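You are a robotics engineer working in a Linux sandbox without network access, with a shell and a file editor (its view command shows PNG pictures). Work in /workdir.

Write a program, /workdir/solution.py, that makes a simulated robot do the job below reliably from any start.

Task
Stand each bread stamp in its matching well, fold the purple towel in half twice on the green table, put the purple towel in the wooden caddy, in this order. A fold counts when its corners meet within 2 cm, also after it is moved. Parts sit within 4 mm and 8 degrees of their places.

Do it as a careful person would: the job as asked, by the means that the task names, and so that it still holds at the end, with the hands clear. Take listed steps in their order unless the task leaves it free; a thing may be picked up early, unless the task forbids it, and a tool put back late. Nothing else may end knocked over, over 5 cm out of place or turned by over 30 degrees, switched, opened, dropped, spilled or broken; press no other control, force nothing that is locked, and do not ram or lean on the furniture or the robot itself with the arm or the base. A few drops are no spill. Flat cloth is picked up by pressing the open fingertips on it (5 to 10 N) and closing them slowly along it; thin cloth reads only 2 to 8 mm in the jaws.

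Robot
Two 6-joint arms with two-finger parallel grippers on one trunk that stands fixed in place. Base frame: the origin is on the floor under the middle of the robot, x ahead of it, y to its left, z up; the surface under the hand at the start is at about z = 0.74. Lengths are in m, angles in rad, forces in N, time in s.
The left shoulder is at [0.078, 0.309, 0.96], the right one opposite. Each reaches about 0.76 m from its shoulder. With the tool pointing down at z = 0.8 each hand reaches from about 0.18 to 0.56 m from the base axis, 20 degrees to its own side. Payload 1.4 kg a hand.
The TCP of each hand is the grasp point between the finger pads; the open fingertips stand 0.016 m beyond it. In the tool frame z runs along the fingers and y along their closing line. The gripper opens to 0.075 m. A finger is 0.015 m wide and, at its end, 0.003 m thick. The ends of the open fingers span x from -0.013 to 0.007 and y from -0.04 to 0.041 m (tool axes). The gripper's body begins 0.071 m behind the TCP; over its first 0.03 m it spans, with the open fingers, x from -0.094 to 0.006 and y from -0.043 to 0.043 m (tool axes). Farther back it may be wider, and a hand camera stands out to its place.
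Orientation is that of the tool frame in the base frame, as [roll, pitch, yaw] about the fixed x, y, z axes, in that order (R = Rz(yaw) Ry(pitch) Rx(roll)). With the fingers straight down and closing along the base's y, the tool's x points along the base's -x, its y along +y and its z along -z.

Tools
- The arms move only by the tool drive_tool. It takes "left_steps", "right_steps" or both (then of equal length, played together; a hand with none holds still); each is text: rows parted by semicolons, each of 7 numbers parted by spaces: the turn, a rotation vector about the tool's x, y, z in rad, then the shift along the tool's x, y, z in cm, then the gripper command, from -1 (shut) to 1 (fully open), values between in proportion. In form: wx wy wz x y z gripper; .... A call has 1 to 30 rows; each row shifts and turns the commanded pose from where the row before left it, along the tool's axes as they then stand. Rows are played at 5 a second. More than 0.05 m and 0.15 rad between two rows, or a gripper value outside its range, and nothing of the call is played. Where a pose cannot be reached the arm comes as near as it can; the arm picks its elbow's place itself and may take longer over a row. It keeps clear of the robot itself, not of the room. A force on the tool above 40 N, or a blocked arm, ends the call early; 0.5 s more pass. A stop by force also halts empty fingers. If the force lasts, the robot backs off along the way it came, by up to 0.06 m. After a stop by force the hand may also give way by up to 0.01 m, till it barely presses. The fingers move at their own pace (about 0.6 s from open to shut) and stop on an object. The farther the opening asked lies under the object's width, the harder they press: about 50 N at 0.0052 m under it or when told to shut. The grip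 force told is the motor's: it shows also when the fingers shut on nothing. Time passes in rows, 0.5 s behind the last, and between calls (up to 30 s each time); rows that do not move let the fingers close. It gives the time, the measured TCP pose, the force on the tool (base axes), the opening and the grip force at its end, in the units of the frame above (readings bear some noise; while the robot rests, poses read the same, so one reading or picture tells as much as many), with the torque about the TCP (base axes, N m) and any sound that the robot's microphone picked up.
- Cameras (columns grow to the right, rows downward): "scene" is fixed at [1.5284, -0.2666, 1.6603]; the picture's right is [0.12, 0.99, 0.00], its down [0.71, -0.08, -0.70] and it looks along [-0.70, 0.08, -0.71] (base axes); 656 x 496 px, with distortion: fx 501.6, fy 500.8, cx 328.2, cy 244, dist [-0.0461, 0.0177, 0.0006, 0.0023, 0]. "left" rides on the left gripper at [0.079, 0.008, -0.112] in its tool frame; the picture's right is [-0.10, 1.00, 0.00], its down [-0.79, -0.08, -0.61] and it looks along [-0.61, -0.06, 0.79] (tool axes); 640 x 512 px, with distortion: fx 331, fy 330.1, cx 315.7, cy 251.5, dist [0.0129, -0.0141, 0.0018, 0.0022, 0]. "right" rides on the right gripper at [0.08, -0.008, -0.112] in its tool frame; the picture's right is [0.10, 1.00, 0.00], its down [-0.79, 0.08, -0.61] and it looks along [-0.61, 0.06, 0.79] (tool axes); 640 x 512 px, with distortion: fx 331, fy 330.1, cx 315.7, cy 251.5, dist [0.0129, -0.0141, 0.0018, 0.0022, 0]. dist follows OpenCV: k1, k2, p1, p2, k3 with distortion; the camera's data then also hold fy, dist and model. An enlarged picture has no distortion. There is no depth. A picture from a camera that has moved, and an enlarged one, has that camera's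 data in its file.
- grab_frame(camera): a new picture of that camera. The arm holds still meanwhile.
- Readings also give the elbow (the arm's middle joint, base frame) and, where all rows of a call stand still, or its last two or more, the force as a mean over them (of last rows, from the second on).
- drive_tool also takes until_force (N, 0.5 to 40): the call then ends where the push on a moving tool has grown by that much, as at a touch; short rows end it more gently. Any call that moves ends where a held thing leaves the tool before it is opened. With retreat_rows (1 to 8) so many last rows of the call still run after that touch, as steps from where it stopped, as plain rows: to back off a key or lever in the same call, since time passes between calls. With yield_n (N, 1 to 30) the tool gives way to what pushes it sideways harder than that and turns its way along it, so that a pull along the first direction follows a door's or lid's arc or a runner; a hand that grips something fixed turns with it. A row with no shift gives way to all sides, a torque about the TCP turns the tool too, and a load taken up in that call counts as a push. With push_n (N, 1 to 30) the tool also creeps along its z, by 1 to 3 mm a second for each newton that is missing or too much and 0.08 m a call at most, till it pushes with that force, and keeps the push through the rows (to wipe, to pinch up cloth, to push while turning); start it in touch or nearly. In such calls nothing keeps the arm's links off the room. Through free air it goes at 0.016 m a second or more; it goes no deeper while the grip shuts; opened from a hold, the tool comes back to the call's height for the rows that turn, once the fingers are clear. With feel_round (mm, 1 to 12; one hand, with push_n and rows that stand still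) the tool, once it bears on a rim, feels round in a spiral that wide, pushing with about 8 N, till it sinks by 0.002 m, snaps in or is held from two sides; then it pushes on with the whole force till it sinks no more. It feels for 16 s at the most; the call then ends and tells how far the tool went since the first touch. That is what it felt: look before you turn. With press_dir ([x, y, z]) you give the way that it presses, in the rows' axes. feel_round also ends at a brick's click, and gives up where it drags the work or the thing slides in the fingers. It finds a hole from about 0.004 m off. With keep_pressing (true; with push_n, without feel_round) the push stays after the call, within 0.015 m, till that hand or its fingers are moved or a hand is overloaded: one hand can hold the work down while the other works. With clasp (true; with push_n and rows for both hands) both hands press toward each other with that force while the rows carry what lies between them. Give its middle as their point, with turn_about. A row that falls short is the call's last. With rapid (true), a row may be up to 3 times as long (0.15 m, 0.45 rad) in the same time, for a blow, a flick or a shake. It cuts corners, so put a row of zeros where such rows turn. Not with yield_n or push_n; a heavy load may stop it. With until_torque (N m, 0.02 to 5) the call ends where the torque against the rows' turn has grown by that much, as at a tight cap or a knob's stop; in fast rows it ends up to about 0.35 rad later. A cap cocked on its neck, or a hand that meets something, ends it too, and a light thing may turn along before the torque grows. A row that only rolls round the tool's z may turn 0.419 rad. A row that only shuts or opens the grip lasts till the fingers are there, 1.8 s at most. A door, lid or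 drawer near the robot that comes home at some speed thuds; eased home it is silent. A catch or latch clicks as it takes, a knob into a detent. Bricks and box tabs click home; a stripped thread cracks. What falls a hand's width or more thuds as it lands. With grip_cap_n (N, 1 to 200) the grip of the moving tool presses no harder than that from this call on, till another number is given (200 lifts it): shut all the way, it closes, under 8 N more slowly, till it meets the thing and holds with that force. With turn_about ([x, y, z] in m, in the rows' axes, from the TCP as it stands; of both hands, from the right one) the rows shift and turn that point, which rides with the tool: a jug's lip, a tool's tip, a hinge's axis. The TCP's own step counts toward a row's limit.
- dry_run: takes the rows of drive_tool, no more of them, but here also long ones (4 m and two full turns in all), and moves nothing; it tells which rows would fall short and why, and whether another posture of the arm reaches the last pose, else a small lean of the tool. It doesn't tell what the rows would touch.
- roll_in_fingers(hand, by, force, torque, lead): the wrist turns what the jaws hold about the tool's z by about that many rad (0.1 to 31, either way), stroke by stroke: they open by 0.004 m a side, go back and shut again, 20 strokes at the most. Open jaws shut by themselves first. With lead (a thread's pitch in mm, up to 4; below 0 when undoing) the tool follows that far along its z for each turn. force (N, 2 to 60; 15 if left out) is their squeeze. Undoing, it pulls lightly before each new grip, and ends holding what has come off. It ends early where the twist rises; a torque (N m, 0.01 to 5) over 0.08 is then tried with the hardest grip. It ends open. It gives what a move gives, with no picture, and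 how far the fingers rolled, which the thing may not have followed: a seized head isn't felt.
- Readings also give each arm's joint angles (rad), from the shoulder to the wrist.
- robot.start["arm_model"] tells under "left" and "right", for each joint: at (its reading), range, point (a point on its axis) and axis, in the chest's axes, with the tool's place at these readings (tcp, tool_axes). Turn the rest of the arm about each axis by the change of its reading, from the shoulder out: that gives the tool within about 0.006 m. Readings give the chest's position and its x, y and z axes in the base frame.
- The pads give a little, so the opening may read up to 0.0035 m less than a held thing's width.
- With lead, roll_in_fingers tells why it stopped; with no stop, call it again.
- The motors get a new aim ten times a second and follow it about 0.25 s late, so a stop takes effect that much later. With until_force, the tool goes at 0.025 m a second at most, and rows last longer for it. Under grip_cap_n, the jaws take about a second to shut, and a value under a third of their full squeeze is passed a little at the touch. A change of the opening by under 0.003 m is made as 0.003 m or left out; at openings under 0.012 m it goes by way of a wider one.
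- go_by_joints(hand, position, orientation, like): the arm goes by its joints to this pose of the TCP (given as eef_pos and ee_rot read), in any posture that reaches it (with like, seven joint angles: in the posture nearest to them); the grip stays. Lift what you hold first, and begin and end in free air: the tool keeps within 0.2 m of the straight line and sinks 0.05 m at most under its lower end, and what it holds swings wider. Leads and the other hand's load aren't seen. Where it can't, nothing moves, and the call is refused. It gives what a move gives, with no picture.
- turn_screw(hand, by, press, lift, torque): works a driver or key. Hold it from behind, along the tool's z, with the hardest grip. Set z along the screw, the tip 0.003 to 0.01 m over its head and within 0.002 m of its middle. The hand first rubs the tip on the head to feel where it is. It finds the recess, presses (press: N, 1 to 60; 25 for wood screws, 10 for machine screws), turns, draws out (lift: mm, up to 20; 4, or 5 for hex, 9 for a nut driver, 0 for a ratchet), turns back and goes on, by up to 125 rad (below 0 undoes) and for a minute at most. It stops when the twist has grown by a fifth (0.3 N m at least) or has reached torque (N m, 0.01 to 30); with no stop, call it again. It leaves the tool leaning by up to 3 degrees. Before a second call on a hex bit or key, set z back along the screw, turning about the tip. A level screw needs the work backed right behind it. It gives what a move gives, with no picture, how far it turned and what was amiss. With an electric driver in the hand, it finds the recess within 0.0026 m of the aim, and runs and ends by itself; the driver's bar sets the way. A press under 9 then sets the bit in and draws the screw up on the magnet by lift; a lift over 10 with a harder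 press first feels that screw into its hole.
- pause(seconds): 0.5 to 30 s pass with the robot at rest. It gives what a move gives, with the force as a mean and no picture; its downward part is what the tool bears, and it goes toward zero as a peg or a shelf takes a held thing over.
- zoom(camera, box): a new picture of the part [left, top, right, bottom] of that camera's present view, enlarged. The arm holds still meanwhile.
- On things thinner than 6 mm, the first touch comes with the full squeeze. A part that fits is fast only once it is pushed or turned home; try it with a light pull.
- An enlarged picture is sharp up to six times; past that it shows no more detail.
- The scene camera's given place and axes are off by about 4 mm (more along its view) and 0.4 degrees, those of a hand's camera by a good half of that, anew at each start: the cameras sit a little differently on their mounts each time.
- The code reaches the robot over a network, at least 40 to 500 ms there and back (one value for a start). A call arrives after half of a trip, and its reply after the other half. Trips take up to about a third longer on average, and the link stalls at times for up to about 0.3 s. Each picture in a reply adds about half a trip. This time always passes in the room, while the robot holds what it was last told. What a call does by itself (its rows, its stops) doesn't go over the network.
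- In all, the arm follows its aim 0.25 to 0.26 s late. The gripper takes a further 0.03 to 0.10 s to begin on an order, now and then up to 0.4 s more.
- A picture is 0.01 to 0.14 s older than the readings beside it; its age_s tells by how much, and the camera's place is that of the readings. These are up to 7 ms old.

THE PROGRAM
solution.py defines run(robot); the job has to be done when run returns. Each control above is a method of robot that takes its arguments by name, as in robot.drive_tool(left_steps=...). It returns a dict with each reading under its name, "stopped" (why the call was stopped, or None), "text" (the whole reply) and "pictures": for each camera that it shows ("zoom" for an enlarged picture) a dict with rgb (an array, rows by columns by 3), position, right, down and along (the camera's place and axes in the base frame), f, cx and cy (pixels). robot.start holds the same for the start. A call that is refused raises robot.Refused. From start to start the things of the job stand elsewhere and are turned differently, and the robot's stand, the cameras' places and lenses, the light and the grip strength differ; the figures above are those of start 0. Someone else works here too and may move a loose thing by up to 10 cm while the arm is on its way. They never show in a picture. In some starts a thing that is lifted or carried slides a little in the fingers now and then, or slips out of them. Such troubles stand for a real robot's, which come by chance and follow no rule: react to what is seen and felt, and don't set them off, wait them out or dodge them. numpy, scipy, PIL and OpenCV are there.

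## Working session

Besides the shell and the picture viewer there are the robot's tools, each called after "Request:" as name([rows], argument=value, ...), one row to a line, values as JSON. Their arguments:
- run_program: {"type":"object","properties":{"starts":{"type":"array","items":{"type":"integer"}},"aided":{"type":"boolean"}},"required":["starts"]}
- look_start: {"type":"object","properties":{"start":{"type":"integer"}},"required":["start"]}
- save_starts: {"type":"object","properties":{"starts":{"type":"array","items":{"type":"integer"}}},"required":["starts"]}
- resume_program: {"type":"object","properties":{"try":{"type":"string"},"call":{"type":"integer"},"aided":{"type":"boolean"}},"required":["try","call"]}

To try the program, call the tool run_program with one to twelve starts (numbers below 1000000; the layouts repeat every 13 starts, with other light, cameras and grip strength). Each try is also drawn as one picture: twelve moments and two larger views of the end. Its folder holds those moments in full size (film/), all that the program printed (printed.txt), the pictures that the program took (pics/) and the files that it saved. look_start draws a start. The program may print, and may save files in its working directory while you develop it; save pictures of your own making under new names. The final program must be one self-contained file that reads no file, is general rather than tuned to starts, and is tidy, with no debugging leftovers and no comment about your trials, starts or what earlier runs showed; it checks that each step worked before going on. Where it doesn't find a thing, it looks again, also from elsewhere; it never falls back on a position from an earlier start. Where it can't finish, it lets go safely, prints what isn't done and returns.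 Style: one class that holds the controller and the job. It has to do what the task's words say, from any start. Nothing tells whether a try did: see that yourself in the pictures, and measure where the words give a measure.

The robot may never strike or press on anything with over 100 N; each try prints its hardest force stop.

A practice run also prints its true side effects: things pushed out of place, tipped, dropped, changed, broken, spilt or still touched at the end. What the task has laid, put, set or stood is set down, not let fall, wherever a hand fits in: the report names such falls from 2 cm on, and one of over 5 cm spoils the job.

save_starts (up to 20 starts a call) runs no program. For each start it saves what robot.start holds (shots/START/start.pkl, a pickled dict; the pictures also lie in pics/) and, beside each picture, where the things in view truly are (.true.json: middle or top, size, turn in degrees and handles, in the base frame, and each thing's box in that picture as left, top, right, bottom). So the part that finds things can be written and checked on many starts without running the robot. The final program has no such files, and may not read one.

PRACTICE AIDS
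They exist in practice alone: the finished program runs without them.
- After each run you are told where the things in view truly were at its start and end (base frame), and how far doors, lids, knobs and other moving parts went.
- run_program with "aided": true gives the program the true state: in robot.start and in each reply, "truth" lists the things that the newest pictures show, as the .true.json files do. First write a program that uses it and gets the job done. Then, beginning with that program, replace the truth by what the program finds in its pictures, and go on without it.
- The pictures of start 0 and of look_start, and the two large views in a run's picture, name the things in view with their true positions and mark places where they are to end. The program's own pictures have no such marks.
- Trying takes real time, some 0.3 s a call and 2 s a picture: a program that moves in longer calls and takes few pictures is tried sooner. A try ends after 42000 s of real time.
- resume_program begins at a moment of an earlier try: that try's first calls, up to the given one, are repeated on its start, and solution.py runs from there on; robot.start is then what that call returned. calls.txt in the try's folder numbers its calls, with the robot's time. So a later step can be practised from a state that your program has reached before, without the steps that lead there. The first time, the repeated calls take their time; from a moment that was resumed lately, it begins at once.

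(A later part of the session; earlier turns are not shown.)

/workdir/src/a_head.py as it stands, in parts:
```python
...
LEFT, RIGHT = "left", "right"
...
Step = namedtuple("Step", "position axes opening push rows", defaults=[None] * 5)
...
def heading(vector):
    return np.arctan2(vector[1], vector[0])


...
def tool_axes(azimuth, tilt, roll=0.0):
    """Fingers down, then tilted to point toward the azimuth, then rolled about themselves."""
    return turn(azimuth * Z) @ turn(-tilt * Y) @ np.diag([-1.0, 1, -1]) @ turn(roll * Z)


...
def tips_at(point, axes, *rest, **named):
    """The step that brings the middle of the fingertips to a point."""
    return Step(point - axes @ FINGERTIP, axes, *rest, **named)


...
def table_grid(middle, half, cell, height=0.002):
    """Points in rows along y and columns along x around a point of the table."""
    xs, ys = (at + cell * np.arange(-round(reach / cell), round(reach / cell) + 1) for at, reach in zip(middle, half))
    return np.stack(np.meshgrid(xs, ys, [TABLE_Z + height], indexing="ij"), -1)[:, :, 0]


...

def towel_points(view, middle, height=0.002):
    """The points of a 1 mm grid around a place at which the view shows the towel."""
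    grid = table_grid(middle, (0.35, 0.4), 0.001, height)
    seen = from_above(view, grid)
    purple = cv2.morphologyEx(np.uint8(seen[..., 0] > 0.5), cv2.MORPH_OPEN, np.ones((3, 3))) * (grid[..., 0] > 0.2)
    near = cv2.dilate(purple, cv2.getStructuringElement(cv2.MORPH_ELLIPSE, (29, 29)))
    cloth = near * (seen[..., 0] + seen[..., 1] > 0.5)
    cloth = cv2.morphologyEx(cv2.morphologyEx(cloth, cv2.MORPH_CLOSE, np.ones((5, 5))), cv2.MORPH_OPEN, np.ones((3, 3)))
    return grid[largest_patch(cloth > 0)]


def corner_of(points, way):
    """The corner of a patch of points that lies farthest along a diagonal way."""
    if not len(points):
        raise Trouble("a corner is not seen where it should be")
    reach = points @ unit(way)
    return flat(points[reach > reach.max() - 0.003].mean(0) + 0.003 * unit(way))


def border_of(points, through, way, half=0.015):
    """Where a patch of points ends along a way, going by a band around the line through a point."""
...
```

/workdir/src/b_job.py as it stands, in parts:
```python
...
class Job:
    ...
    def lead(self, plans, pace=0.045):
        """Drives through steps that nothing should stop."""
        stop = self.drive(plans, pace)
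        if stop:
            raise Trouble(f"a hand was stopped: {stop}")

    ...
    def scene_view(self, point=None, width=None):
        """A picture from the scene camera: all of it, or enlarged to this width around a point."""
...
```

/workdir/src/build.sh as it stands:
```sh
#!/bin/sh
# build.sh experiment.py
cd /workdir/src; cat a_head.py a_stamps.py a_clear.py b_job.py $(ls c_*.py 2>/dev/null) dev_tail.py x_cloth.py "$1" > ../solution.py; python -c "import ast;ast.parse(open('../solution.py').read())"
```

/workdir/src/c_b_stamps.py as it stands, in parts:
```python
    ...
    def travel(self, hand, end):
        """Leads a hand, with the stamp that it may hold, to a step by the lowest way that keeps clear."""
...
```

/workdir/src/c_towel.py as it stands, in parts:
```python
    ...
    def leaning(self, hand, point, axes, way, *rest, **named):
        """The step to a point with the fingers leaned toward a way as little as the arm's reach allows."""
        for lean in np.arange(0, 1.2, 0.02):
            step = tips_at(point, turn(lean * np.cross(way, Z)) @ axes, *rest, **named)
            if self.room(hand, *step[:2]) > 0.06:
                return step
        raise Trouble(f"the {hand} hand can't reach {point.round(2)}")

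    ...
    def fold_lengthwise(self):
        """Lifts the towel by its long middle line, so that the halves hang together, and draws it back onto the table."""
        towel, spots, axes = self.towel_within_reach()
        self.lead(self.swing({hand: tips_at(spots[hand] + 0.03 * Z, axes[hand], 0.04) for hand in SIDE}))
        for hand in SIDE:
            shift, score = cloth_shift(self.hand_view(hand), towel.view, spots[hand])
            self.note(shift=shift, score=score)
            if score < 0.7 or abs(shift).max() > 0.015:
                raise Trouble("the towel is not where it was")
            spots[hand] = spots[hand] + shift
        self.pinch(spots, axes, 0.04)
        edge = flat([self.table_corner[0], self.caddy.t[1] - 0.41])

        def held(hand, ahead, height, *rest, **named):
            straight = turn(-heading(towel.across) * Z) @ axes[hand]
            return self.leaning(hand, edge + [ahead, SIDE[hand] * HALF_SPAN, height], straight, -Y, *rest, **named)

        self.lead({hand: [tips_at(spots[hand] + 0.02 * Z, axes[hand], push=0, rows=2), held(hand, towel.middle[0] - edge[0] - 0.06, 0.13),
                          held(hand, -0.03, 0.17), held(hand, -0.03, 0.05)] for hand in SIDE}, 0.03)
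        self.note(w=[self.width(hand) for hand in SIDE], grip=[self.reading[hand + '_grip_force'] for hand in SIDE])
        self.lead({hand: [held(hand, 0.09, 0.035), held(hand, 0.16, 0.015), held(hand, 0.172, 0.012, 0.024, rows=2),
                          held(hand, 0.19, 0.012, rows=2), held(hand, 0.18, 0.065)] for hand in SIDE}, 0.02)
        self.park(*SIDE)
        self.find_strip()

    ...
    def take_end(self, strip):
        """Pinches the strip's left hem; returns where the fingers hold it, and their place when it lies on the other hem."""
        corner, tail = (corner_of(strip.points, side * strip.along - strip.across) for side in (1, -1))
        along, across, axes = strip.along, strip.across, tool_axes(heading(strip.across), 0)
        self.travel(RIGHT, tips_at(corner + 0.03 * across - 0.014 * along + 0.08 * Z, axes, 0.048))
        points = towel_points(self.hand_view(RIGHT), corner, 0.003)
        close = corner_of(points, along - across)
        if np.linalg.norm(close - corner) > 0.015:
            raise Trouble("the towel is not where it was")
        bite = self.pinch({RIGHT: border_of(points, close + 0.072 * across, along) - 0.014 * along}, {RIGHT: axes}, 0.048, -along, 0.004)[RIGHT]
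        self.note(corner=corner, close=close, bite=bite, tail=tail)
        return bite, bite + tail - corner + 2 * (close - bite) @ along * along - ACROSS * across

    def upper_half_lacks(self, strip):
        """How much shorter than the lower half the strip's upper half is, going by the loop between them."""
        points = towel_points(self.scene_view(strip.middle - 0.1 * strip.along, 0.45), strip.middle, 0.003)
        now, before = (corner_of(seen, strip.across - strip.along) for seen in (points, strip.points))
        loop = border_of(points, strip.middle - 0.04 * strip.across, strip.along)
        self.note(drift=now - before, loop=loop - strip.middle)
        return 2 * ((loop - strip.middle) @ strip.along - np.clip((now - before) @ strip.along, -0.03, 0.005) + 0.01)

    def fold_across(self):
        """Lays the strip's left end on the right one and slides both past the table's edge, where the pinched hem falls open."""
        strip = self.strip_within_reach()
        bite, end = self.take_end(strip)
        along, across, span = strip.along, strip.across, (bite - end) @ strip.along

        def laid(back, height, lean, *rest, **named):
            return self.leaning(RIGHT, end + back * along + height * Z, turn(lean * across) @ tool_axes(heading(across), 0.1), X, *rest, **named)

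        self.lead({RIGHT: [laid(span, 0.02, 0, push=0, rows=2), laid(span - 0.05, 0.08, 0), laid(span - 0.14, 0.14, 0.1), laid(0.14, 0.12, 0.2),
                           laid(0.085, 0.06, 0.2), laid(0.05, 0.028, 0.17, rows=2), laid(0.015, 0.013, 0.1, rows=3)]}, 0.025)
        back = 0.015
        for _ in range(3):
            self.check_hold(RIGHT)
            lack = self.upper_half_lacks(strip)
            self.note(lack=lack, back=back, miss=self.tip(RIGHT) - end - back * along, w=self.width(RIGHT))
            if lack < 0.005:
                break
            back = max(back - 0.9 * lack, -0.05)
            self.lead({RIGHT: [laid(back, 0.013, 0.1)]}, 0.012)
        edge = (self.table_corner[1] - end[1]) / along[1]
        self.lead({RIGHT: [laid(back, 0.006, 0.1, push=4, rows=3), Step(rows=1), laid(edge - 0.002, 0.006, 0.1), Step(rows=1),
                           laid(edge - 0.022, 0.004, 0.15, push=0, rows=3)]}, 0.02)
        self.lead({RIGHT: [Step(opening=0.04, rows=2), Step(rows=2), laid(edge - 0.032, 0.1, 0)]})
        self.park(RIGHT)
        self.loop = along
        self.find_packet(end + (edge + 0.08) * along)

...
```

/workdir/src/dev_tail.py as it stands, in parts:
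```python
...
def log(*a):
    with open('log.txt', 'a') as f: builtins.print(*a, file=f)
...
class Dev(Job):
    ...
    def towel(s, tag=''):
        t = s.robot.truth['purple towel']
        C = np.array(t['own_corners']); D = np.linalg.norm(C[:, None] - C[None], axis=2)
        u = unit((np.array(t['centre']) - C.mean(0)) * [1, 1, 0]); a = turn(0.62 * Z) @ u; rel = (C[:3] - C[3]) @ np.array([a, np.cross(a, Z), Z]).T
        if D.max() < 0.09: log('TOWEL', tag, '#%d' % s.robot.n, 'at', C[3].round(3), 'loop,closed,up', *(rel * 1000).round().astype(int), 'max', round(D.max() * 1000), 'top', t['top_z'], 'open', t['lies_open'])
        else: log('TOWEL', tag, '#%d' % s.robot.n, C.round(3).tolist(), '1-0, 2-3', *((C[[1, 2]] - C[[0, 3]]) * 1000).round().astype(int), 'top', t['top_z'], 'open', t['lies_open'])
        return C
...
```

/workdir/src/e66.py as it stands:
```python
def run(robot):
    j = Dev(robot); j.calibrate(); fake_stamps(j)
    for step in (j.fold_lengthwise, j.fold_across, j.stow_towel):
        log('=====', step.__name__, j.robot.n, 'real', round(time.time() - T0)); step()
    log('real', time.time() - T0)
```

View /workdir/v/a.png

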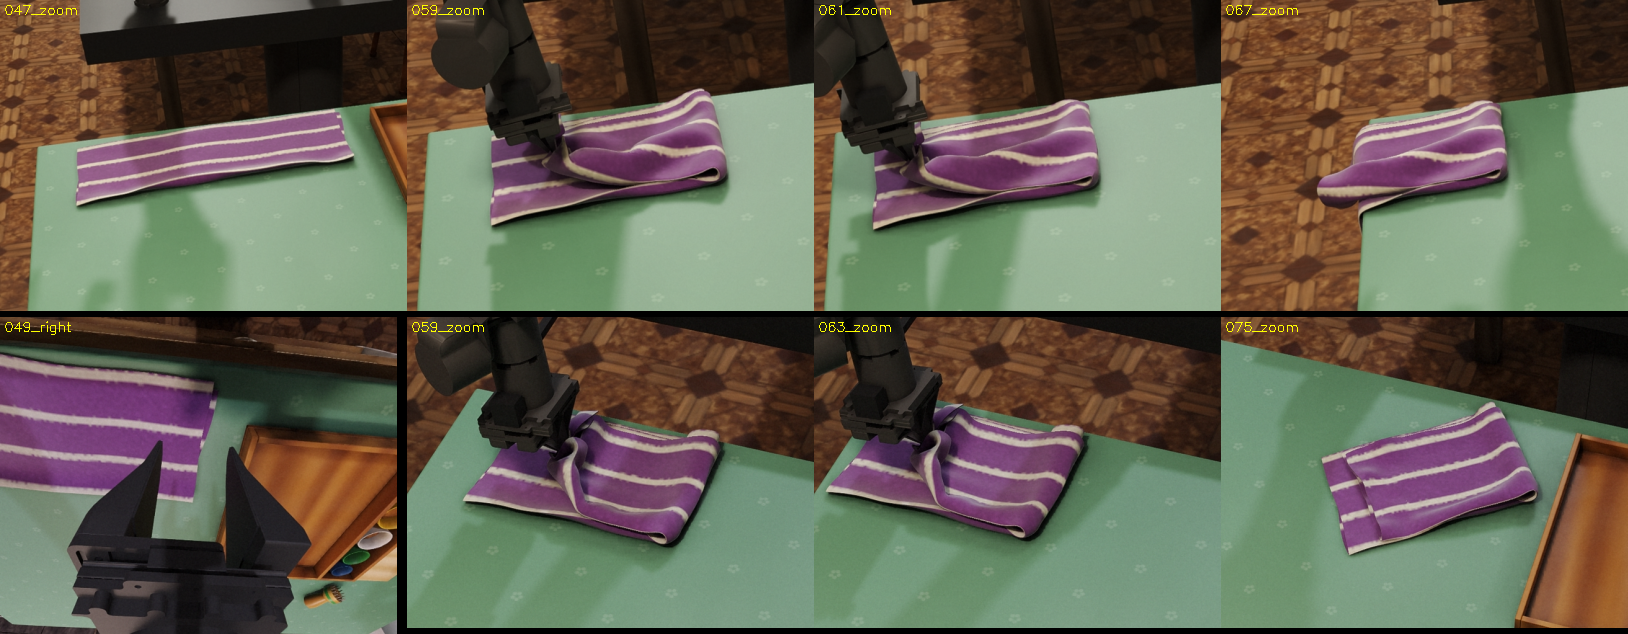

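```bash
cd /workdir; ls old | tr '\n' ' '; echo; for d in runs/0[0-6]*; do f=$d/log.txt; [ -f $f ] || f=$d/printed.txt; n=$(grep -c "" $f); echo -n "$(basename $d):$n "; done; echo; grep -l -i "drape" old/* src/* dev/* 2>/dev/null
```

```text
c_towel_v1.py e1.py e10.py e11.py e12.py e13.py e14.py e15.py e16.py e17.py e18.py e19.py e2.py e20.py e21.py e22.py e23.py e24.py e25.py e26.py e27.py e28.py e29.py e3.py e30.py e31.py e32.py e33.py e34.py e35.py e36.py e37.py e38.py e39.py e4.py e40.py e41.py e42.py e43.py e44.py e45.py e46.py e47.py e48.py e49.py e5.py e50.py e51.py e52.py e53.py e54.py e55.py e56.py e57.py e58.py e59.py e6.py e60.py e61.py e62.py e7.py e8.py e9.py x_cloth.py 
002_start6: 003_start0:101 004_start1:52 005_start1:19 005_start14:19 005_start27:19 005_start40:19 006_start1:25 006_start15:27 006_start9:25 007_start0:5 007_start10:7 007_start11:7 007_start12:5 007_start19:5 007_start2:5 007_start3:7 007_start4:5 007_start5:7 007_start6:5 007_start7:5 007_start8:5 008_start4:26 009_start4:13 010_start4:14 011_start4:8 012_start4:9 013_start4:20 014_start4:2 015_start4:10 016_start4:25 017_start4:7 018_start4:23 019_start4:6 020_start4:5 021_start4:7 022_start4:9 023_start4:9 024_start4:3 025_start4:3 026_start4:19 027_start4:5 028_start4:34 029_start4:34 030_start4:15 031_start4:15 032_start4:5 033_start4:5 034_start4:13 035_start4:6 036_start4:8 037_start4:7 038_start4:20 039_start4:5 040_start4:18 041_start4:21 042_start4:8 043_start4:9 044_start4:12 045_start4:10 046_start4:16 047_start4:13 048_start4:12 049_start4:14 050_start4:29 051_start4:20 052_start4:21 053_start0:36 053_start9:17 054_start9:10 055_start9:9 056_start9:27 057_start9:1 058_start9:21 059_start9:27 060_start0:59 061_start9:19 062_start0:5 063_start0:5 064_start0:7 065_start0:49 066_start0:9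 067_start0:9 068_start0:17 069_start0:13 
old/c_towel_v1.pygrep: runs/002_start6/printed.txt: No such file or directory
```

```bash
cd /workdir; for i in 011 012 014 015 016 017 019 020 021 022 023 024 025 026 027 030 031 032 033 034 035 036 037 039 042 043 044 045; do f=runs/${i}_start4/log.txt; echo "$i $(grep TOWEL $f | tail -1 | cut -c1-165)"; done; grep -n -i -B1 -A3 "drape" old/c_towel_v1.py | cut -c1-170 | head -30
```

```text
011 TOWEL hang #14 [[0.347, -0.215, 0.769], [0.35, -0.213, 0.783], [0.383, -0.271, 0.787], [0.403, -0.257, 0.772]] d01,02,03,12,13,23 [14. 69. 70. 67. 70. 29.] top 1.006
012 TOWEL hang #15 [[0.379, -0.025, 0.807], [0.3, -0.072, 0.952], [0.356, -0.106, 0.741], [0.389, -0.106, 0.741]] d01,02,03,12,13,23 [172. 107. 105. 221. 232.  33.] top 
014 TOWEL start #0 [[0.667, -0.042, 0.741], [0.354, 0.006, 0.742], [0.281, -0.449, 0.741], [0.594, -0.497, 0.741]] d01,02,03,12,13,23 [317. 561. 461. 461. 557. 317.] top
015 TOWEL miss #5 [[0.656, -0.046, 0.741], [0.341, -0.013, 0.742], [0.316, -0.472, 0.741], [0.576, -0.501, 0.741]] d01,02,03,12,13,23 [317. 545. 462. 460. 542. 262.] top
016 TOWEL folded #20 [[0.569, -0.026, 0.741], [0.498, -0.028, 0.747], [0.428, -0.465, 0.744], [0.49, -0.48, 0.741]] d01,02,03,12,13,23 [ 71. 461. 461. 443. 452.  64.] to
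017 TOWEL down #5 [[0.579, -0.029, 0.741], [0.512, -0.043, 0.744], [0.447, -0.466, 0.754], [0.49, -0.48, 0.741]] d01,02,03,12,13,23 [ 69. 457. 460. 428. 438.  47.] top 0
019 TOWEL strip #3 [[0.327, 0.009, 0.741], [0.32, 0.001, 0.743], [0.324, -0.455, 0.743], [0.322, -0.451, 0.741]] d01,02,03,12,13,23 [ 11. 464. 460. 456. 452.   5.] top 0
020 TOWEL  #5 [[0.327, 0.009, 0.741], [0.32, 0.001, 0.743], [0.324, -0.455, 0.743], [0.322, -0.451, 0.741]] d01,02,03,12,13,23 [ 11. 464. 460. 456. 452.   5.] top 0.756 
021 TOWEL laid #9 [[0.343, -0.495, 0.741], [0.321, -0.471, 0.741], [0.331, -0.483, 0.745], [0.327, -0.479, 0.743]] d01,02,03,12,13,23 [33. 17. 23. 16. 10.  6.] top 0.785
022 TOWEL  #22 [[0.349, -0.002, 0.741], [0.329, -0.035, 0.743], [0.283, -0.421, 0.741], [0.31, -0.453, 0.742]] d01,02,03,12,13,23 [ 39. 424. 453. 389. 418.  42.] top 0.7
023 TOWEL folded #14 [[0.337, -0.309, 0.749], [0.328, -0.31, 0.744], [0.329, -0.317, 0.743], [0.328, -0.313, 0.741]] d01,02,03,12,13,23 [10. 13. 13.  7.  4.  5.] top 0.7
024 TOWEL folded #4 [[0.337, -0.309, 0.749], [0.328, -0.31, 0.744], [0.329, -0.317, 0.743], [0.328, -0.313, 0.741]] d01,02,03,12,13,23 [10. 13. 13.  7.  4.  5.] top 0.76
025 TOWEL pinched #4 [[0.332, -0.3, 0.748], [0.326, -0.303, 0.743], [0.328, -0.311, 0.743], [0.327, -0.306, 0.741]] d01,02,03,12,13,23 [ 8. 13. 10.  8.  4.  5.] top 0.77
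026 
027 TOWEL laid #8 [[0.487, 0.104, 0.749], [0.566, 0.1, 0.75], [0.551, 0.111, 0.771], [0.516, 0.063, 0.749]] d01,02,03,12,13,23 [79. 68. 50. 28. 62. 63.] top 0.822 open 0
030 TOWEL in #11 [[0.405, 0.108, 0.749], [0.411, 0.096, 0.75], [0.4, 0.086, 0.749], [0.429, 0.072, 0.749]] d01,02,03,12,13,23 [13. 23. 43. 15. 30. 32.] top 0.808 open 0.
031 TOWEL open #8 [[0.332, 0.126, 0.772], [0.333, 0.097, 0.764], [0.333, 0.074, 0.763], [0.333, 0.078, 0.759]] d01,02,03,12,13,23 [30. 53. 50. 23. 20.  6.] top 0.804 ope
032 TOWEL before #6 [[0.342, -0.161, 0.744], [0.357, -0.177, 0.744], [0.36, -0.19, 0.743], [0.358, -0.186, 0.741]] d01,02,03,12,13,23 [22. 34. 30. 13. 10.  5.] top 0.829
033 TOWEL up #6 [[0.33, -0.026, 0.741], [0.321, -0.034, 0.743], [0.339, -0.405, 0.931], [0.333, -0.408, 0.923]] d01,02,03,12,13,23 [ 12. 424. 423. 416. 415.  10.] top 0.
034 TOWEL folded #7 [[0.318, -0.073, 0.741], [0.311, -0.081, 0.743], [0.345, -0.075, 0.744], [0.331, -0.084, 0.747]] d01,02,03,12,13,23 [11. 27. 18. 35. 21. 17.] top 0.7
035 TOWEL folded #8 [[0.336, -0.069, 0.741], [0.328, -0.076, 0.743], [0.342, -0.068, 0.744], [0.332, -0.081, 0.747]] d01,02,03,12,13,23 [11.  7. 14. 16.  8. 17.] top 0.7
036 TOWEL folded #11 [[0.328, -0.096, 0.741], [0.32, -0.104, 0.743], [0.339, -0.093, 0.742], [0.337, -0.108, 0.754]] d01,02,03,12,13,23 [11. 11. 20. 22. 21. 19.] top 0.7
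037 TOWEL strip #2 [[0.328, -0.096, 0.741], [0.32, -0.104, 0.743], [0.339, -0.093, 0.742], [0.337, -0.108, 0.754]] d01,02,03,12,13,23 [11. 11. 20. 22. 21. 19.] top 0.771
039 TOWEL lift #5 [[0.349, -0.109, 0.827], [0.339, -0.107, 0.825], [0.356, -0.109, 0.838], [0.353, -0.13, 0.86]] d01,02,03,12,13,23 [10. 13. 39. 21. 44. 31.] top 0.86 op
042 TOWEL  #1 [[0.337, -0.309, 0.749], [0.328, -0.31, 0.744], [0.329, -0.317, 0.743], [0.328, -0.313, 0.741]] d01,02,03,12,13,23 [10. 13. 13.  7.  4.  5.] top 0.764 open
043 TOWEL lift #7 [[0.333, -0.303, 0.829], [0.334, -0.305, 0.82], [0.33, -0.308, 0.812], [0.289, -0.294, 0.742]] d01,02,03,12,13,23 [ 9. 18. 98.  9. 91. 82.] top 0.831 o
044 TOWEL strip #10 [[0.253, 0.007, 0.714], [0.248, 0.0, 0.711], [0.251, -0.456, 0.715], [0.252, -0.448, 0.711]] d01,02,03,12,13,23 [  9. 463. 455. 456. 448.   9.] top 0
045 TOWEL half #11 [[0.244, -0.31, 0.439], [0.226, -0.312, 0.462], [0.25, -0.273, 0.861], [0.268, -0.272, 0.837]] d01,02,03,12,13,23 [ 29. 424. 401. 402. 379.  30.] top 
165-    def stow_towel(self):
166:        """Hangs the folded towel from both hands by its closed long edge, turns it and drapes it into the caddy."""
167-        points = self.folded_points(flat([self.table_corner[0] + 0.1, self.caddy.t[1] - 0.3]), 0.45)
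168-        middle, gap = flat(points.mean(0)), 0.068
169-        ends = {hand: border_of(points, middle + 0.04 * X, SIDE[hand] * Y) for hand in SIDE}
--
201-        last = 0.026 - 0.95 * hang
202:        drape = (0.03, hang + 0.024), (0.0, hang + 0.002), (last + 0.027, 0.066), (last, 0.032)
203:        self.drive({hand: [held(hand, inside(-0.012, y), height, 1) for y, height in drape] for hand in SIDE}, pace=0.018)
204-        self.peek(inside(0, -0.03), "laid")
205-        self.drive({hand: [held(hand, inside(-0.012, last - 0.015), 0.045, 1, 0.04, rows=2), held(hand, inside(-0.012, last - 0.05), 0.06, 1),
206-                           held(hand, inside(-0.04, last - 0.05) + 0.04 * SIDE[hand] * Y, 0.15, 0.8)] for hand in SIDE}, pace=0.03)grep: runs/026_start4/log.txt: No such file or directory
```

```bash
cd /workdir; for i in 020 021 022 044 045 046 047; do echo "== $i"; f=$(ls runs/${i}_start4/solution.py 2>/dev/null); [ -n "$f" ] && sed -n '/^def run/,$p' $f | cut -c1-200 | head -22; grep TOWEL runs/${i}_start4/log.txt | cut -c1-175 | tail -4; done; ls runs/045_start4
```

```text
== 020
def run(robot):
    j = Dev(robot); j.load('/workdir/runs/019_start4/005_state.pkl'); t0 = time.time()
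    M, A = j.M, tool_axes(0, 0)
    j.drive(j.swing({RIGHT: tips_at(M + 0.21 * Z - 0.06 * X, A, 0.075)}))
    P = towel_points(j.hand_view(RIGHT), M, 0.003)
    K = [corner_of(P, s * X + u * Y) for s, u in ((1, 1), (-1, 1), (-1, -1), (1, -1))]; log('K', np.array(K)[:, :2].round(3).tolist())
    along = unit(K[1] - K[2]); across = np.cross(along, Z); mid = (K[1] + K[2]) / 2
    M = mid + 0.072 * across; A = tool_axes(heading(across), 0); log(M, heading(across))
    j.drive({RIGHT: [tips_at(M + 0.015 * Z, A, 0.05)]}); j.hand_view(RIGHT); j.z(M, 0.55); j.show(RIGHT)
    j.M, j.A = M, A; j.save()
    j.pinch({RIGHT: M}, {RIGHT: A}, 0.05); j.show(RIGHT)
    B = tool_axes(heading(across), 0.3)
    j.drive({RIGHT: [tips_at(M + 0.02 * Z, A, push=0, rows=2), tips_at(M + 0.26 * Z, A)]}, pace=0.03); j.z(M + 0.13 * Z, 0.5, 'hang'); j.save()
    y = j.table_corner[1]
    j.drive({RIGHT: [tips_at(flat([0.39, y - 0.035]) + 0.26 * Z, A), tips_at(flat([0.39, y - 0.035]) + 0.06 * Z, A)]}, pace=0.035); j.z([0.39, y, 0.7], 0.5, 'low')
    j.drive({RIGHT: [tips_at(flat([0.39, y + 0.1]) + 0.045 * Z, A), tips_at(flat([0.39, y + 0.25]) + 0.02 * Z, A)]}, pace=0.025); j.z([0.39, y + 0.13, 0.74], 0.45, 'laid')
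    j.save(); log('real', time.time() - t0)
TOWEL  #5 [[0.327, 0.009, 0.741], [0.32, 0.001, 0.743], [0.324, -0.455, 0.743], [0.322, -0.451, 0.741]] d01,02,03,12,13,23 [ 11. 464. 460. 456. 452.   5.] top 0.756 open 0.52
== 021
def run(robot):
    j = Dev(robot); j.load('/workdir/runs/020_start4/005_state.pkl'); t0 = time.time()
    M, A = j.M, j.A
    j.pinch({RIGHT: M}, {RIGHT: A}, 0.05); j.show(RIGHT); j.hand_view(RIGHT); j.z(M, 0.5, 'pinched')
    B = A @ turn(0.12 * Y); log(B[:, 2])
    if B[0, 2] < 0: B = A @ turn(-0.12 * Y)
    j.drive({RIGHT: [tips_at(M + 0.02 * Z, A, push=0, rows=2), tips_at(M + 0.15 * Z - 0.02 * X, A), tips_at(M + 0.25 * Z - 0.04 * X, B)]}, pace=0.03); j.z(M + 0.13 * Z, 0.5, 'hang'); j.save()
    y = j.table_corner[1]
    j.drive({RIGHT: [tips_at(flat([0.35, y - 0.035]) + 0.24 * Z, B), tips_at(flat([0.39, y - 0.035]) + 0.06 * Z, A)]}, pace=0.035); j.z([0.39, y, 0.7], 0.5, 'low')
    j.drive({RIGHT: [tips_at(flat([0.39, y + 0.1]) + 0.045 * Z, A), tips_at(flat([0.39, y + 0.25]) + 0.02 * Z, A)]}, pace=0.025); j.z([0.39, y + 0.13, 0.74], 0.45, 'laid')
    j.save(); log('real', time.time() - t0)
TOWEL pinched #3 [[0.329, -0.005, 0.741], [0.317, -0.023, 0.743], [0.337, -0.433, 0.743], [0.336, -0.429, 0.741]] d01,02,03,12,13,23 [ 22. 428. 424. 410. 406.   5.] top 0.778 
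TOWEL hang #5 [[0.326, -0.218, 0.764], [0.306, -0.204, 0.786], [0.292, -0.276, 0.793], [0.315, -0.254, 0.775]] d01,02,03,12,13,23 [33. 73. 39. 74. 52. 37.] top 1.013 open 0.09
TOWEL low #7 [[0.356, -0.545, 0.577], [0.336, -0.53, 0.602], [0.324, -0.6, 0.606], [0.332, -0.589, 0.592]] d01,02,03,12,13,23 [35. 70. 52. 71. 60. 20.] top 0.822 open 0.08
TOWEL laid #9 [[0.343, -0.495, 0.741], [0.321, -0.471, 0.741], [0.331, -0.483, 0.745], [0.327, -0.479, 0.743]] d01,02,03,12,13,23 [33. 17. 23. 16. 10.  6.] top 0.785 open 0.26
== 022
def run(robot):
    j = Dev(robot); j.load('/workdir/runs/020_start4/005_state.pkl'); t0 = time.time()
    M, A = j.M, j.A
    def C():
        j.robot.zoom(camera='scene', box=[200, 100, 400, 250]); return np.array(j.robot.truth['purple towel']['own_corners'])[:, :2] * 1000
    c0 = C()
    for F, gap, n, dx in ((16, .04, 6, 0), (4, .04, 6, 0), (8, .04, 1, 0), (8, .04, 6, 0.03), (8, .04, 16, 0)):
        P = M + dx * X
        j.drive({RIGHT: [tips_at(P + 0.006 * Z, A, gap), tips_at(P - 0.002 * Z, A, push=F, rows=3), Step(rows=1), Step(opening=0.012, rows=n), Step(opening=0.0), Step(rows=2)]})
        r = j.reading; c1 = C()
        j.drive({RIGHT: [Step(push=3), Step(opening=gap + 0.008, rows=4), Step(rows=1), tips_at(P + 0.01 * Z, A, push=0, rows=2)]}); c2 = C()
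        log((F, gap, n, dx), r['right_force'], r['right_width'], r['right_grip_force'], 'dy', (c1 - c0)[:, 1], 'dx', (c1 - c0)[:, 0], 'after dy', (c2 - c0)[:, 1], 'dx', (c2 - c0)[:, 0]); c0 = c2
    j.z(M, 0.55); log('real', time.time() - t0)
TOWEL  #22 [[0.349, -0.002, 0.741], [0.329, -0.035, 0.743], [0.283, -0.421, 0.741], [0.31, -0.453, 0.742]] d01,02,03,12,13,23 [ 39. 424. 453. 389. 418.  42.] top 0.767 open 0.
== 044
def run(robot):
    j = Dev(robot); j.load('/workdir/runs/018_start4/026_state.pkl'); t0 = time.time()
    M, A, T = j.M, j.A, j.T; near = 0.276; reach = TOWEL_LENGTH / 2 - 0.055
    aim = dict(M)
    for k in range(3):
        j.drive({h: [tips_at(aim[h] + 0.008 * Z, A[h], 0.04, 0.0), tips_at(aim[h] - 0.002 * Z, A[h], push=3, rows=2)] for h in SIDE})
        e = {h: flat(j.tip(h)) - M[h] for h in SIDE}; log('touch', e)
        if max(abs(e[h] @ T.across) for h in SIDE) < 0.0015: break
        aim = {h: aim[h] - e[h] for h in SIDE}
    j.drive({h: [Step(push=8, rows=2), Step(opening=0.012, rows=6), Step(opening=0.0), Step(rows=2)] for h in SIDE}); j.show(*SIDE, tag='pinched')
    weak = [h for h in SIDE if j.reading[h + '_grip_force'] < 15]
    if weak: log('weak', weak); j.drive({h: [Step(opening=0.008), Step(opening=0.0), Step(rows=2)] for h in weak})
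    ym = j.caddy.t[1] - 0.41
    def at(h, x, z): return flat([x, ym + SIDE[h] * reach]) + z * Z
    R = {h: turn(-heading(T.across) * Z) @ A[h] for h in SIDE}
    j.drive({h: [tips_at(M[h] + 0.02 * Z, A[h], push=0, rows=3)] + [tips_at(at(h, *p), R[h]) for p in [(T.middle[0] - 0.06, 0.13), (near - 0.03, 0.17), (near - 0.03, 0.05)]] for h in SIDE}, pace=0.03)
    x = near + 0.094
    j.drive({h: [tips_at(at(h, *p), R[h]) for p in [(near + 0.04, 0.035), (x, 0.015)]] for h in SIDE}, pace=0.02); j.z([0.35, ym, 0.74], 0.6, 'laid')
    j.drive({h: [tips_at(at(h, x + 0.012, 0.012), R[h], 0.024, rows=2), tips_at(at(h, x + 0.03, 0.012), R[h], rows=2), tips_at(at(h, x + 0.02, 0.065), R[h])] for h in SIDE})
    j.park(*SIDE); view, P, K = j.strip([0.35, ym, 0.74])
    mid = flat([P[:, 0].max() - 0.08, ym]); hem = border_of(P, mid, -Y); far = border_of(P, hem + 0.04 * Y, X); log('scene hem', hem, 'far', far)
    log('left end', border_of(P, mid, Y), border_of(P, border_of(P, mid, Y) - 0.04 * Y, X))
TOWEL low #5 [[0.245, 0.013, 0.669], [0.187, -0.01, 0.666], [0.235, -0.454, 0.654], [0.251, -0.446, 0.649]] d01,02,03,12,13,23 [ 62. 467. 459. 447. 441.  19.] top 0.815 open 0
TOWEL laid #7 [[0.254, 0.009, 0.714], [0.248, 0.002, 0.712], [0.246, -0.454, 0.718], [0.248, -0.446, 0.714]] d01,02,03,12,13,23 [  9. 463. 455. 456. 448.   9.] top 0.783 open 
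TOWEL strip #10 [[0.253, 0.007, 0.714], [0.248, 0.0, 0.711], [0.251, -0.456, 0.715], [0.252, -0.448, 0.711]] d01,02,03,12,13,23 [  9. 463. 455. 456. 448.   9.] top 0.756 open 
== 045
def run(robot):
    j = Dev(robot); j.load('/workdir/runs/044_start4/004_state.pkl'); t0 = time.time()
    M, A, T = j.M, j.A, j.T; near = 0.276; reach = TOWEL_LENGTH / 2 - 0.055
    ym = j.caddy.t[1] - 0.41
    def at(h, x, z): return flat([x, ym + SIDE[h] * reach]) + z * Z
    R = {h: turn(-heading(T.across) * Z) @ A[h] for h in SIDE}
    x = near + 0.116
    j.drive({h: [tips_at(at(h, *p), R[h]) for p in [(near + 0.05, 0.035), (x, 0.015)]] + [tips_at(at(h, x + 0.012, 0.012), R[h], 0.024, rows=2), tips_at(at(h, x + 0.03, 0.012), R[h], rows=2), tips_at(
    j.park(*SIDE); fold2(j, ym)
    log('real', time.time() - t0)
TOWEL strip #3 [[0.254, 0.008, 0.731], [0.245, 0.0, 0.731], [0.254, -0.457, 0.741], [0.253, -0.449, 0.739]] d01,02,03,12,13,23 [ 12. 465. 457. 457. 449.   8.] top 0.757 open 0
TOWEL half #11 [[0.244, -0.31, 0.439], [0.226, -0.312, 0.462], [0.25, -0.273, 0.861], [0.268, -0.272, 0.837]] d01,02,03,12,13,23 [ 29. 424. 401. 402. 379.  30.] top 0.889 open
== 046
def run(robot):
    j = Dev(robot); j.load('/workdir/runs/019_start4/003_state.pkl'); t0 = time.time()
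    j.fold_across(); j.towel('folded'); log('real', time.time() - t0)
    j.stow_towel(); j.peek(j.caddy.t, 'in'); log('real', time.time() - t0)
TOWEL up #19 [[0.353, -0.202, 0.782], [0.359, -0.2, 0.767], [0.348, -0.153, 0.743], [0.346, -0.149, 0.741]] d01,02,03,12,13,23 [16. 63. 67. 54. 59.  5.] top 0.927 open 0.13
TOWEL over #21 [[0.349, 0.094, 0.789], [0.355, 0.107, 0.773], [0.289, 0.149, 0.742], [0.293, 0.158, 0.741]] d01,02,03,12,13,23 [21. 94. 98. 84. 86. 10.] top 0.934 open 0.14
TOWEL laid #23 [[0.387, 0.091, 0.749], [0.377, 0.1, 0.749], [0.304, 0.168, 0.78], [0.302, 0.177, 0.776]] d01,02,03,12,13,23 [ 13. 117. 124. 104. 111.  10.] top 0.796 open 0.28
TOWEL in #26 [[0.389, 0.101, 0.751], [0.38, 0.109, 0.749], [0.317, 0.181, 0.788], [0.316, 0.19, 0.787]] d01,02,03,12,13,23 [ 12. 114. 121. 103. 110.   9.] top 0.799 open 0.31
== 047
def run(robot):
    j = Dev(robot); j.load('/workdir/runs/046_start4/013_state.pkl'); t0 = time.time()
    edge = {LEFT: flat([0.4854, -0.04]), RIGHT: flat([0.4874, -0.2065])}
    base = {LEFT: tool_axes(-np.pi / 2, 0.55), RIGHT: tool_axes(np.pi / 2, 0.4)}
    s, lead, rise, most = 0.046, 0.012, 0.0065, 0.3; g0 = s + lead
    def st(h, g, z=-0.002, **k):
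        a = min(most, np.arcsin(min(1, rise / max(g, 1e-3)))); R = turn(a * Y) @ base[h]
        way = R[:, 1] * np.sign(R[:, 1] @ -X); outer = edge[h] + (-lead + g0 - g) * -X
        return tips_at(outer + z * Z + g / 2 * way, R, g, **k)
    def look():
        for h in SIDE: j.robot.zoom(camera=h, box=[170, 110, 470, 350])
        j.show(*SIDE)
    log([j.room(LEFT, *st(LEFT, g)[:2]) for g in (g0, 0.03, 0.02, 0.01)])
    j.drive({h: [st(h, g0, 0.02), st(h, g0, 0.008), st(h, g0, push=8, rows=3)] + [st(h, g) for g in (0.05, 0.042, 0.034)] for h in SIDE}); look()
    j.drive({h: [st(h, g) for g in (0.028, 0.022, 0.018)] for h in SIDE}); look()
    j.drive({h: [st(h, 0.012), Step(opening=0.0), Step(rows=2)] for h in SIDE}); j.show(*SIDE)
    weak = [h for h in edge if j.reading[h + '_grip_force'] < 15]
    if weak: log('weak', weak); j.drive({h: [Step(opening=0.008), Step(opening=0.0), Step(rows=2)] for h in weak})
    T = {h: flat(fingertips(*st(h, 0.012)[:2])) for h in SIDE}
    j.drive({h: [tips_at(T[h] + 0.02 * Z, st(h, 0.01).axes, push=0, rows=2), tips_at(T[h] + 0.08 * Z - 0.02 * X, st(h, 0.01).axes)] for h in SIDE}, pace=0.03); look()
    j.peek([0.42, -0.13, 0.78], 'lift', 0.35)
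    log('real', time.time() - t0)
TOWEL lift #12 [[0.351, -0.22, 0.746], [0.327, -0.207, 0.744], [0.324, -0.214, 0.743], [0.322, -0.21, 0.741]] d01,02,03,12,13,23 [27. 28. 31.  8.  7.  5.] top 0.844 open 0.22
001_state.pkl
002_state.pkl
004_state.pkl
006_state.pkl
007_state.pkl
008_state.pkl
009_state.pkl
calls.txt
film
film.png
log.txt
pics
printed.txt
solution.py
```

```bash
cd /workdir; python - <<'EOF'
s = open('src/c_towel.py').read()
def rep(a, b):
    global s
    assert s.count(a) == 1, a
    s = s.replace(a, b)
rep("            spots[hand] = spots[hand] + shift\n", "            spots[hand] = spots[hand] + shift + SKEW[hand] * towel.across\n")
rep("""        along, across, axes = strip.along, strip.across, tool_axes(heading(strip.across), 0)
        self.travel(RIGHT, tips_at(corner + 0.03 * across - 0.014 * along + 0.08 * Z, axes, 0.048))
""", """        along, across = strip.along, strip.across
        axes = self.leaning(RIGHT, corner + 0.078 * across + 0.025 * Z, tool_axes(heading(across), 0), across).axes
        self.travel(RIGHT, tips_at(corner + 0.03 * across - 0.014 * along + 0.08 * Z, axes, 0.048))
""")
a = s.index("    def upper_half_lacks(self"); b = s.index("    def fold_across(self")
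s = s[:a] + '''    def upper_half_lacks(self, strip):
        """How much shorter than the lower half the strip's upper half is, going by the loop between them."""
        view, way = self.scene_view(strip.middle - 0.1 * strip.along, 0.45), strip.across - strip.along
        before = corner_of(strip.points, way)
        drift = corner_of(towel_points(view, before, 0.003, (0.035, 0.035)), way) - before
        loop = border_of(towel_points(view, strip.middle, 0.007, (0.1, 0.1)), strip.middle - 0.04 * strip.across, strip.along)
        self.note(drift=drift, loop=loop - strip.middle)
        return 2 * ((loop - strip.middle) @ strip.along - min(0, drift @ strip.along) + LOOP)

''' + s[b:]
rep("""laid(0.085, 0.06, 0.2), laid(0.05, 0.028, 0.17, rows=2), laid(0.015, 0.013, 0.1, rows=3)]}, 0.025)
        back = 0.015
""", """laid(0.09, 0.065, 0.2), laid(0.055, 0.035, 0.17, rows=2)]}, 0.025)
        back = 0.055
""")
rep("""            back = max(back - 0.9 * lack, -0.05)
            self.lead({RIGHT: [laid(back, 0.013, 0.1)]}, 0.012)
""", """            back = max(back - 0.9 * lack, -0.03)
            self.lead({RIGHT: [laid(back, 0.035, 0.17)]}, 0.012)
""")
rep("""        self.lead({RIGHT: [laid(back, 0.006, 0.1, push=4, rows=3), Step(rows=1), laid(edge - 0.002, 0.006, 0.1), Step(rows=1),
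                           laid(edge - 0.022, 0.004, 0.15, push=0, rows=3)]}, 0.02)
""", """        self.lead({RIGHT: [laid(back - 0.01, 0.015, 0.1, rows=2), laid(back - 0.01, 0.006, 0.1, push=4, rows=3), Step(rows=1),
                           laid(edge - 0.002, 0.006, 0.1), Step(rows=1), laid(edge - 0.022, 0.004, 0.15, push=0, rows=3)]}, 0.02)
""")
open('src/c_towel.py', 'w').write(s)
s = open('src/a_head.py').read()
rep('''def towel_points(view, middle, height=0.002):''', '''def towel_points(view, middle, height=0.002, half=(0.35, 0.4)):''')
rep("table_grid(middle, (0.35, 0.4), 0.001, height)", "table_grid(middle, half, 0.001, height)")
open('src/a_head.py', 'w').write(s)
open('src/dev_tail.py', 'a').write("SKEW = {LEFT: -0.005, RIGHT: 0.0015}; LOOP = 0.005\n")
EOF
cat > src/cl.sh <<'EOF'
#!/bin/sh
# compact cloth log
cd /workdir; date; for d in $(ls -dtr runs/* | tail -${1:-1}); do echo "== $d $(tail -n 1 $d/calls.txt)"; grep 'TOWEL seen\|TOWEL turned\|lack 0.0.* back\|lack -0.0.* back\|drift\| off \[\[.*w \|PRINT\|length.*angle\|TEXT' $d/log.txt | grep -v 'open 0.[12][0-9]* *XX' | sed 's/  */ /g; s/TOWEL seen //; s/\[\[0.*\]\] 1-0/1-0/; s/ note //; s/loop,closed,up //; s/ 0\. \]/]/g' | awk '{k=$0; sub(/^#[0-9]+/,"",k); if (k!=p) print; p=k}' | cut -c1-130; grep -A30 Traceback $d/printed.txt | grep -v '\^\|~~' | cut -c1-160 | tail -3; done
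EOF
sh src/build.sh e66.py
```

```text
(no output)
```

Request:
run_program(starts=[3,9,6], aided=true)

```text
start 3: the program crashed; ended at 68 s after 33 calls; force stops 0; side effects: bc towel is still touched; picture: runs/093_start3/film.png
truly, at the start (base frame, m): wooden caddy middle [0.52, 0.24, 0.755], turned 90.0 degrees; smallest bread stamp middle [0.529, 0.481, 0.796], turned -83.0 degrees; small bread stamp middle [0.684, 0.419, 0.796], turned -176.0 degrees; medium bread stamp middle [0.406, 0.456, 0.796], turned 90.0 degrees; large bread stamp middle [0.476, 0.455, 0.796], turned 90.0 degrees; largest bread stamp middle [0.604, 0.455, 0.796], turned 90.0 degrees; purple towel middle [0.464, -0.297, 0.737], its own corners [[0.656, -0.088, 0.741], [0.342, -0.045, 0.742], [0.288, -0.501, 0.713], [0.589, -0.495, 0.679]], 95% lying open; green table top [0.72, 0.12, 0.74], turned 90.0 degrees; wooden caddy top [0.52, 0.204, 0.748], turned 90.0 degrees; stamp board middle [0.54, 0.455, 0.745], turned 90.0 degrees
truly, at the end (base frame, m): wooden caddy middle [0.52, 0.24, 0.755], turned 90.0 degrees; smallest bread stamp middle [0.529, 0.481, 0.796], turned -83.0 degrees; small bread stamp middle [0.684, 0.419, 0.796], turned -176.0 degrees; medium bread stamp middle [0.406, 0.456, 0.796], turned 90.0 degrees; large bread stamp middle [0.476, 0.455, 0.796], turned 90.0 degrees; largest bread stamp middle [0.604, 0.455, 0.796], turned 90.0 degrees; purple towel middle [0.462, -0.171, 0.741], its own corners [[0.664, 0.027, 0.741], [0.354, 0.086, 0.742], [0.298, -0.368, 0.713], [0.559, -0.419, 0.741]], 96% lying open; green table top [0.72, 0.12, 0.74], turned 90.0 degrees; wooden caddy top [0.52, 0.204, 0.748], turned 90.0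 degrees; stamp board middle [0.54, 0.455, 0.745], turned 90.0 degrees
Traceback (most recent call last):
  File "solution.py", line 1659, in run
    log('=====', step.__name__, j.robot.n, 'real', round(time.time() - T0)); step()
                                                                             ~~~~^^
  File "solution.py", line 1390, in fold_lengthwise
    self.pinch(spots, axes, 0.04)
    ~~~~~~~~~~^^^^^^^^^^^^^^^^^^^
  File "solution.py", line 1276, in pinch
    self.check_hold(*spots)
    ~~~~~~~~~~~~~~~^^^^^^^^
  File "solution.py", line 1237, in check_hold
    raise Trouble("the towel is not in the fingers")
<run_path>.Trouble: the towel is not in the fingers

start 9: the program ran to its end; ended at 176 s after 87 calls; force stops 0; side effects: none; picture: runs/093_start9/film.png
truly, at the start (base frame, m): wooden caddy middle [0.52, 0.19, 0.755], turned 90.0 degrees; smallest bread stamp middle [0.471, 0.505, 0.754], turned -179.0 degrees; small bread stamp middle [0.665, 0.386, 0.796], turned -93.0 degrees; medium bread stamp middle [0.406, 0.4, 0.796], turned 90.0 degrees; large bread stamp middle [0.482, 0.37, 0.796], turned 176.0 degrees; largest bread stamp middle [0.574, 0.397, 0.796], turned -87.0 degrees; purple towel middle [0.511, -0.349, 0.738], its own corners [[0.709, -0.145, 0.741], [0.397, -0.094, 0.742], [0.321, -0.546, 0.73], [0.633, -0.539, 0.675]], 96% lying open; green table top [0.72, 0.07, 0.74], turned 90.0 degrees; wooden caddy top [0.52, 0.154, 0.748], turned 90.0 degrees; stamp board middle [0.54, 0.4, 0.745], turned 90.0 degrees
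truly, at the end (base frame, m): wooden caddy middle [0.52, 0.19, 0.755], turned 90.0 degrees; smallest bread stamp middle [0.471, 0.505, 0.754], turned -179.0 degrees; small bread stamp middle [0.665, 0.386, 0.796], turned -93.0 degrees; medium bread stamp middle [0.406, 0.4, 0.796], turned 90.0 degrees; large bread stamp middle [0.482, 0.37, 0.796], turned 176.0 degrees; largest bread stamp middle [0.574, 0.397, 0.796], turned -87.0 degrees; purple towel middle [0.527, 0.152, 0.753], its own corners [[0.64, 0.08, 0.753], [0.649, 0.091, 0.749], [0.628, 0.075, 0.751], [0.631, 0.072, 0.749]], 26% lying open; green table top [0.72, 0.07, 0.74], turned 90.0 degrees; wooden caddy top [0.52, 0.154, 0.748], turned 90.0 degrees; stamp board middle [0.54, 0.4, 0.745], turned 90.0 degrees
truly, parts that move: noodle machine crank turns from 0 (shut) to 360 (open) degrees: -0 at the start, -0 to -0 on the way, -0 at the end

start 6: the program ran to its end; ended at 168 s after 84 calls; force stops 0; side effects: none; picture: runs/093_start6/film.png
truly, at the start (base frame, m): wooden caddy middle [0.47, 0.14, 0.755], turned 90.0 degrees; smallest bread stamp middle [0.487, 0.35, 0.796], turned 90.0 degrees; small bread stamp middle [0.73, 0.277, 0.756], turned -111.0 degrees; medium bread stamp middle [0.34, 0.487, 0.757], turned -13.0 degrees; large bread stamp middle [0.426, 0.35, 0.796], turned 90.0 degrees; largest bread stamp middle [0.586, 0.412, 0.791], turned -72.0 degrees; purple towel middle [0.465, -0.375, 0.74], its own corners [[0.679, -0.186, 0.741], [0.371, -0.11, 0.742], [0.259, -0.558, 0.741], [0.566, -0.596, 0.693]], 100% lying open; green table top [0.67, 0.02, 0.74], turned 90.0 degrees; wooden caddy top [0.47, 0.104, 0.748], turned 90.0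 degrees; stamp board middle [0.49, 0.35, 0.745], turned 90.0 degrees
truly, at the end (base frame, m): wooden caddy middle [0.47, 0.14, 0.755], turned 90.0 degrees; smallest bread stamp middle [0.487, 0.35, 0.796], turned 90.0 degrees; small bread stamp middle [0.73, 0.277, 0.756], turned -111.0 degrees; medium bread stamp middle [0.34, 0.487, 0.757], turned -13.0 degrees; large bread stamp middle [0.426, 0.35, 0.796], turned 90.0 degrees; largest bread stamp middle [0.586, 0.412, 0.791], turned -72.0 degrees; purple towel middle [0.477, 0.099, 0.753], its own corners [[0.593, 0.028, 0.755], [0.6, 0.032, 0.749], [0.578, 0.024, 0.751], [0.577, 0.024, 0.749]], 25% lying open; green table top [0.67, 0.02, 0.74], turned 90.0 degrees; wooden caddy top [0.47, 0.104, 0.748], turned 90.0 degrees; stamp board middle [0.49, 0.35, 0.745], turned 90.0 degrees
truly, parts that move: noodle machine crank turns from 0 (shut) to 360 (open) degrees: -0 at the start, -0 to -0 on the way, -0 at the end; geared noodle roller turns from 0 (shut) to 360 (open) degrees: -0 at the start, -0 to -0 on the way, -0 at the end
```

```bash
cd /workdir; sh src/cl.sh 3
```

```text
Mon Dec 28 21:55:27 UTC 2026
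== runs/093_start3 33 68.3 s drive_tool
 TEXT 30 stopped in row 5 (left hand): the held thing left the tool; the commanded pose is now the measured one
  File "solution.py", line 1237, in check_hold
    raise Trouble("the towel is not in the fingers")
<run_path>.Trouble: the towel is not in the fingers
== runs/093_start6 84 167.8 s zoom
#36 1-0, 2-3 [12 -4 3] [-5 -2 2] top 0.757 open 0.52
#37 length 0.4688 breadth 0.1647 angle 1.5084 miss [0.0026 0.0023]
#44 off [[ 0.004 -0.0083]] w [0.003] grip [35.]
#46 drift [-0.0013 0.0001] loop [-0.0389 0.0194]
#46 lack 0.0438 back 0.055 miss [-0.0004 0.001 0.0358] w 0.0029
#48 drift [-0.0013 0.0001] loop [-0.0399 0.003]
#48 lack 0.011 back 0.0156 miss [0.0005 0.0013 0.0368] w 0.0029
#50 drift [-0.0013 0.0001] loop [-0.0399 0.0025]
#50 lack 0.01 back 0.0057 miss [-0.0008 0.0011 0.0361] w 0.0029
#55 at [ 0.289 -0.585 0.692] [-17 1 -4] [-10 2 -15] [-4 -5 1] max 18 top 0.761 open 0.22
#56 length 0.157 breadth 0.177 miss [-0.0731 -0.3819] angle 0.5819
#60 at [ 0.425 -0.275 0.741] [-10 -4 6] [-20 0 0] [ 0 -5 2] max 21 top 0.764 open 0.27
#60 length 0.2439 breadth 0.1752 miss [-0.0111 0.008] angle -0.147
 TEXT 66 stopped in row 4 (left hand): the held thing left the tool; the commanded pose is now the measured one
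#67 off [[ 0.0155 -0.0142]] w [0.0045] grip [35.1]
TOWEL turned #77 at [0.54 0.001 0.782] [-16 1 6] [-23 1 0] [-1 1 2] max 23 top 0.788 open 0.23
#80 at [0.54 0.001 0.782] [-16 2 6] [-23 1 0] [-1 1 2] max 23 top 0.788 open 0.25
#80 length 0.2353 breadth 0.1632 miss [-0.0058 -0.0167] angle 0.2984
#84 at [0.577 0.024 0.749] [-16 3 6] [-23 7 0] [-1 0 2] max 24 top 0.772 open 0.25
#84 length 0.242 breadth 0.163 miss [ 0.008 -0.0055] angle 0.0019
== runs/093_start9 87 175.8 s zoom
#36 1-0, 2-3 [21 -1 2] [1 0 2] top 0.757 open 0.51
#37 length 0.469 breadth 0.1601 angle 1.6057 miss [-0.001 0.0024]
#44 off [[ 0.0044 -0.0051]] w [0.0027] grip [36.]
#46 drift [ 0.0014 -0.0012] loop [-0.041 0.0287]
#46 lack 0.0726 back 0.055 miss [0.0019 0.0017 0.0369] w 0.0023
#48 drift [ 0.002 -0.0018] loop [-0.0398 -0.0052]
#48 lack 0.0063 back -0.0104 miss [ 0.0016 -0.0016 0.0345] w 0.0023
#50 drift [ 0.0021 -0.0019] loop [-0.0397 -0.0082]
#50 lack 0.0003 back -0.016 miss [ 0.0007 -0.001 0.035 ] w 0.0023
#54 at [ 0.359 -0.538 0.692] [-13 4 2] [-13 16 -13] [-6 0 3] max 24 top 0.762 open 0.24
#55 length 0.1784 breadth 0.2139 miss [-0.0603 -0.3694] angle 0.573
#59 at [ 0.483 -0.232 0.741] [-7 3 4] [-20 13 0] [1 1 2] max 24 top 0.762 open 0.27
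#59 length 0.2556 breadth 0.1698 miss [-0.0045 0.0136] angle -0.1537
#63 at [ 0.469 -0.241 0.741] [-8 3 4] [-20 13 0] [1 1 2] max 25 top 0.762 open 0.28
#63 length 0.2527 breadth 0.1711 miss [0.0008 0.002] angle -0.0081
#70 off [[ 0.0051 -0.005]] w [0.0039] grip [35.9]
TOWEL turned #80 at [0.572 0.045 0.79 ] [-9 6 3] [-21 7 -10] [ 3 3 -3] max 25 top 0.793 open 0.23
#83 at [0.572 0.046 0.79 ] [-10 5 3] [-21 7 -9] [ 3 3 -2] max 25 top 0.793 open 0.25
#83 length 0.2567 breadth 0.1613 miss [-0.0166 -0.0102] angle 0.4171
#87 at [0.631 0.072 0.749] [-9 8 4] [-19 18 0] [3 3 2] max 26 top 0.773 open 0.26
#87 length 0.243 breadth 0.168 miss [-0.0005 -0.003] angle -0.0001
```

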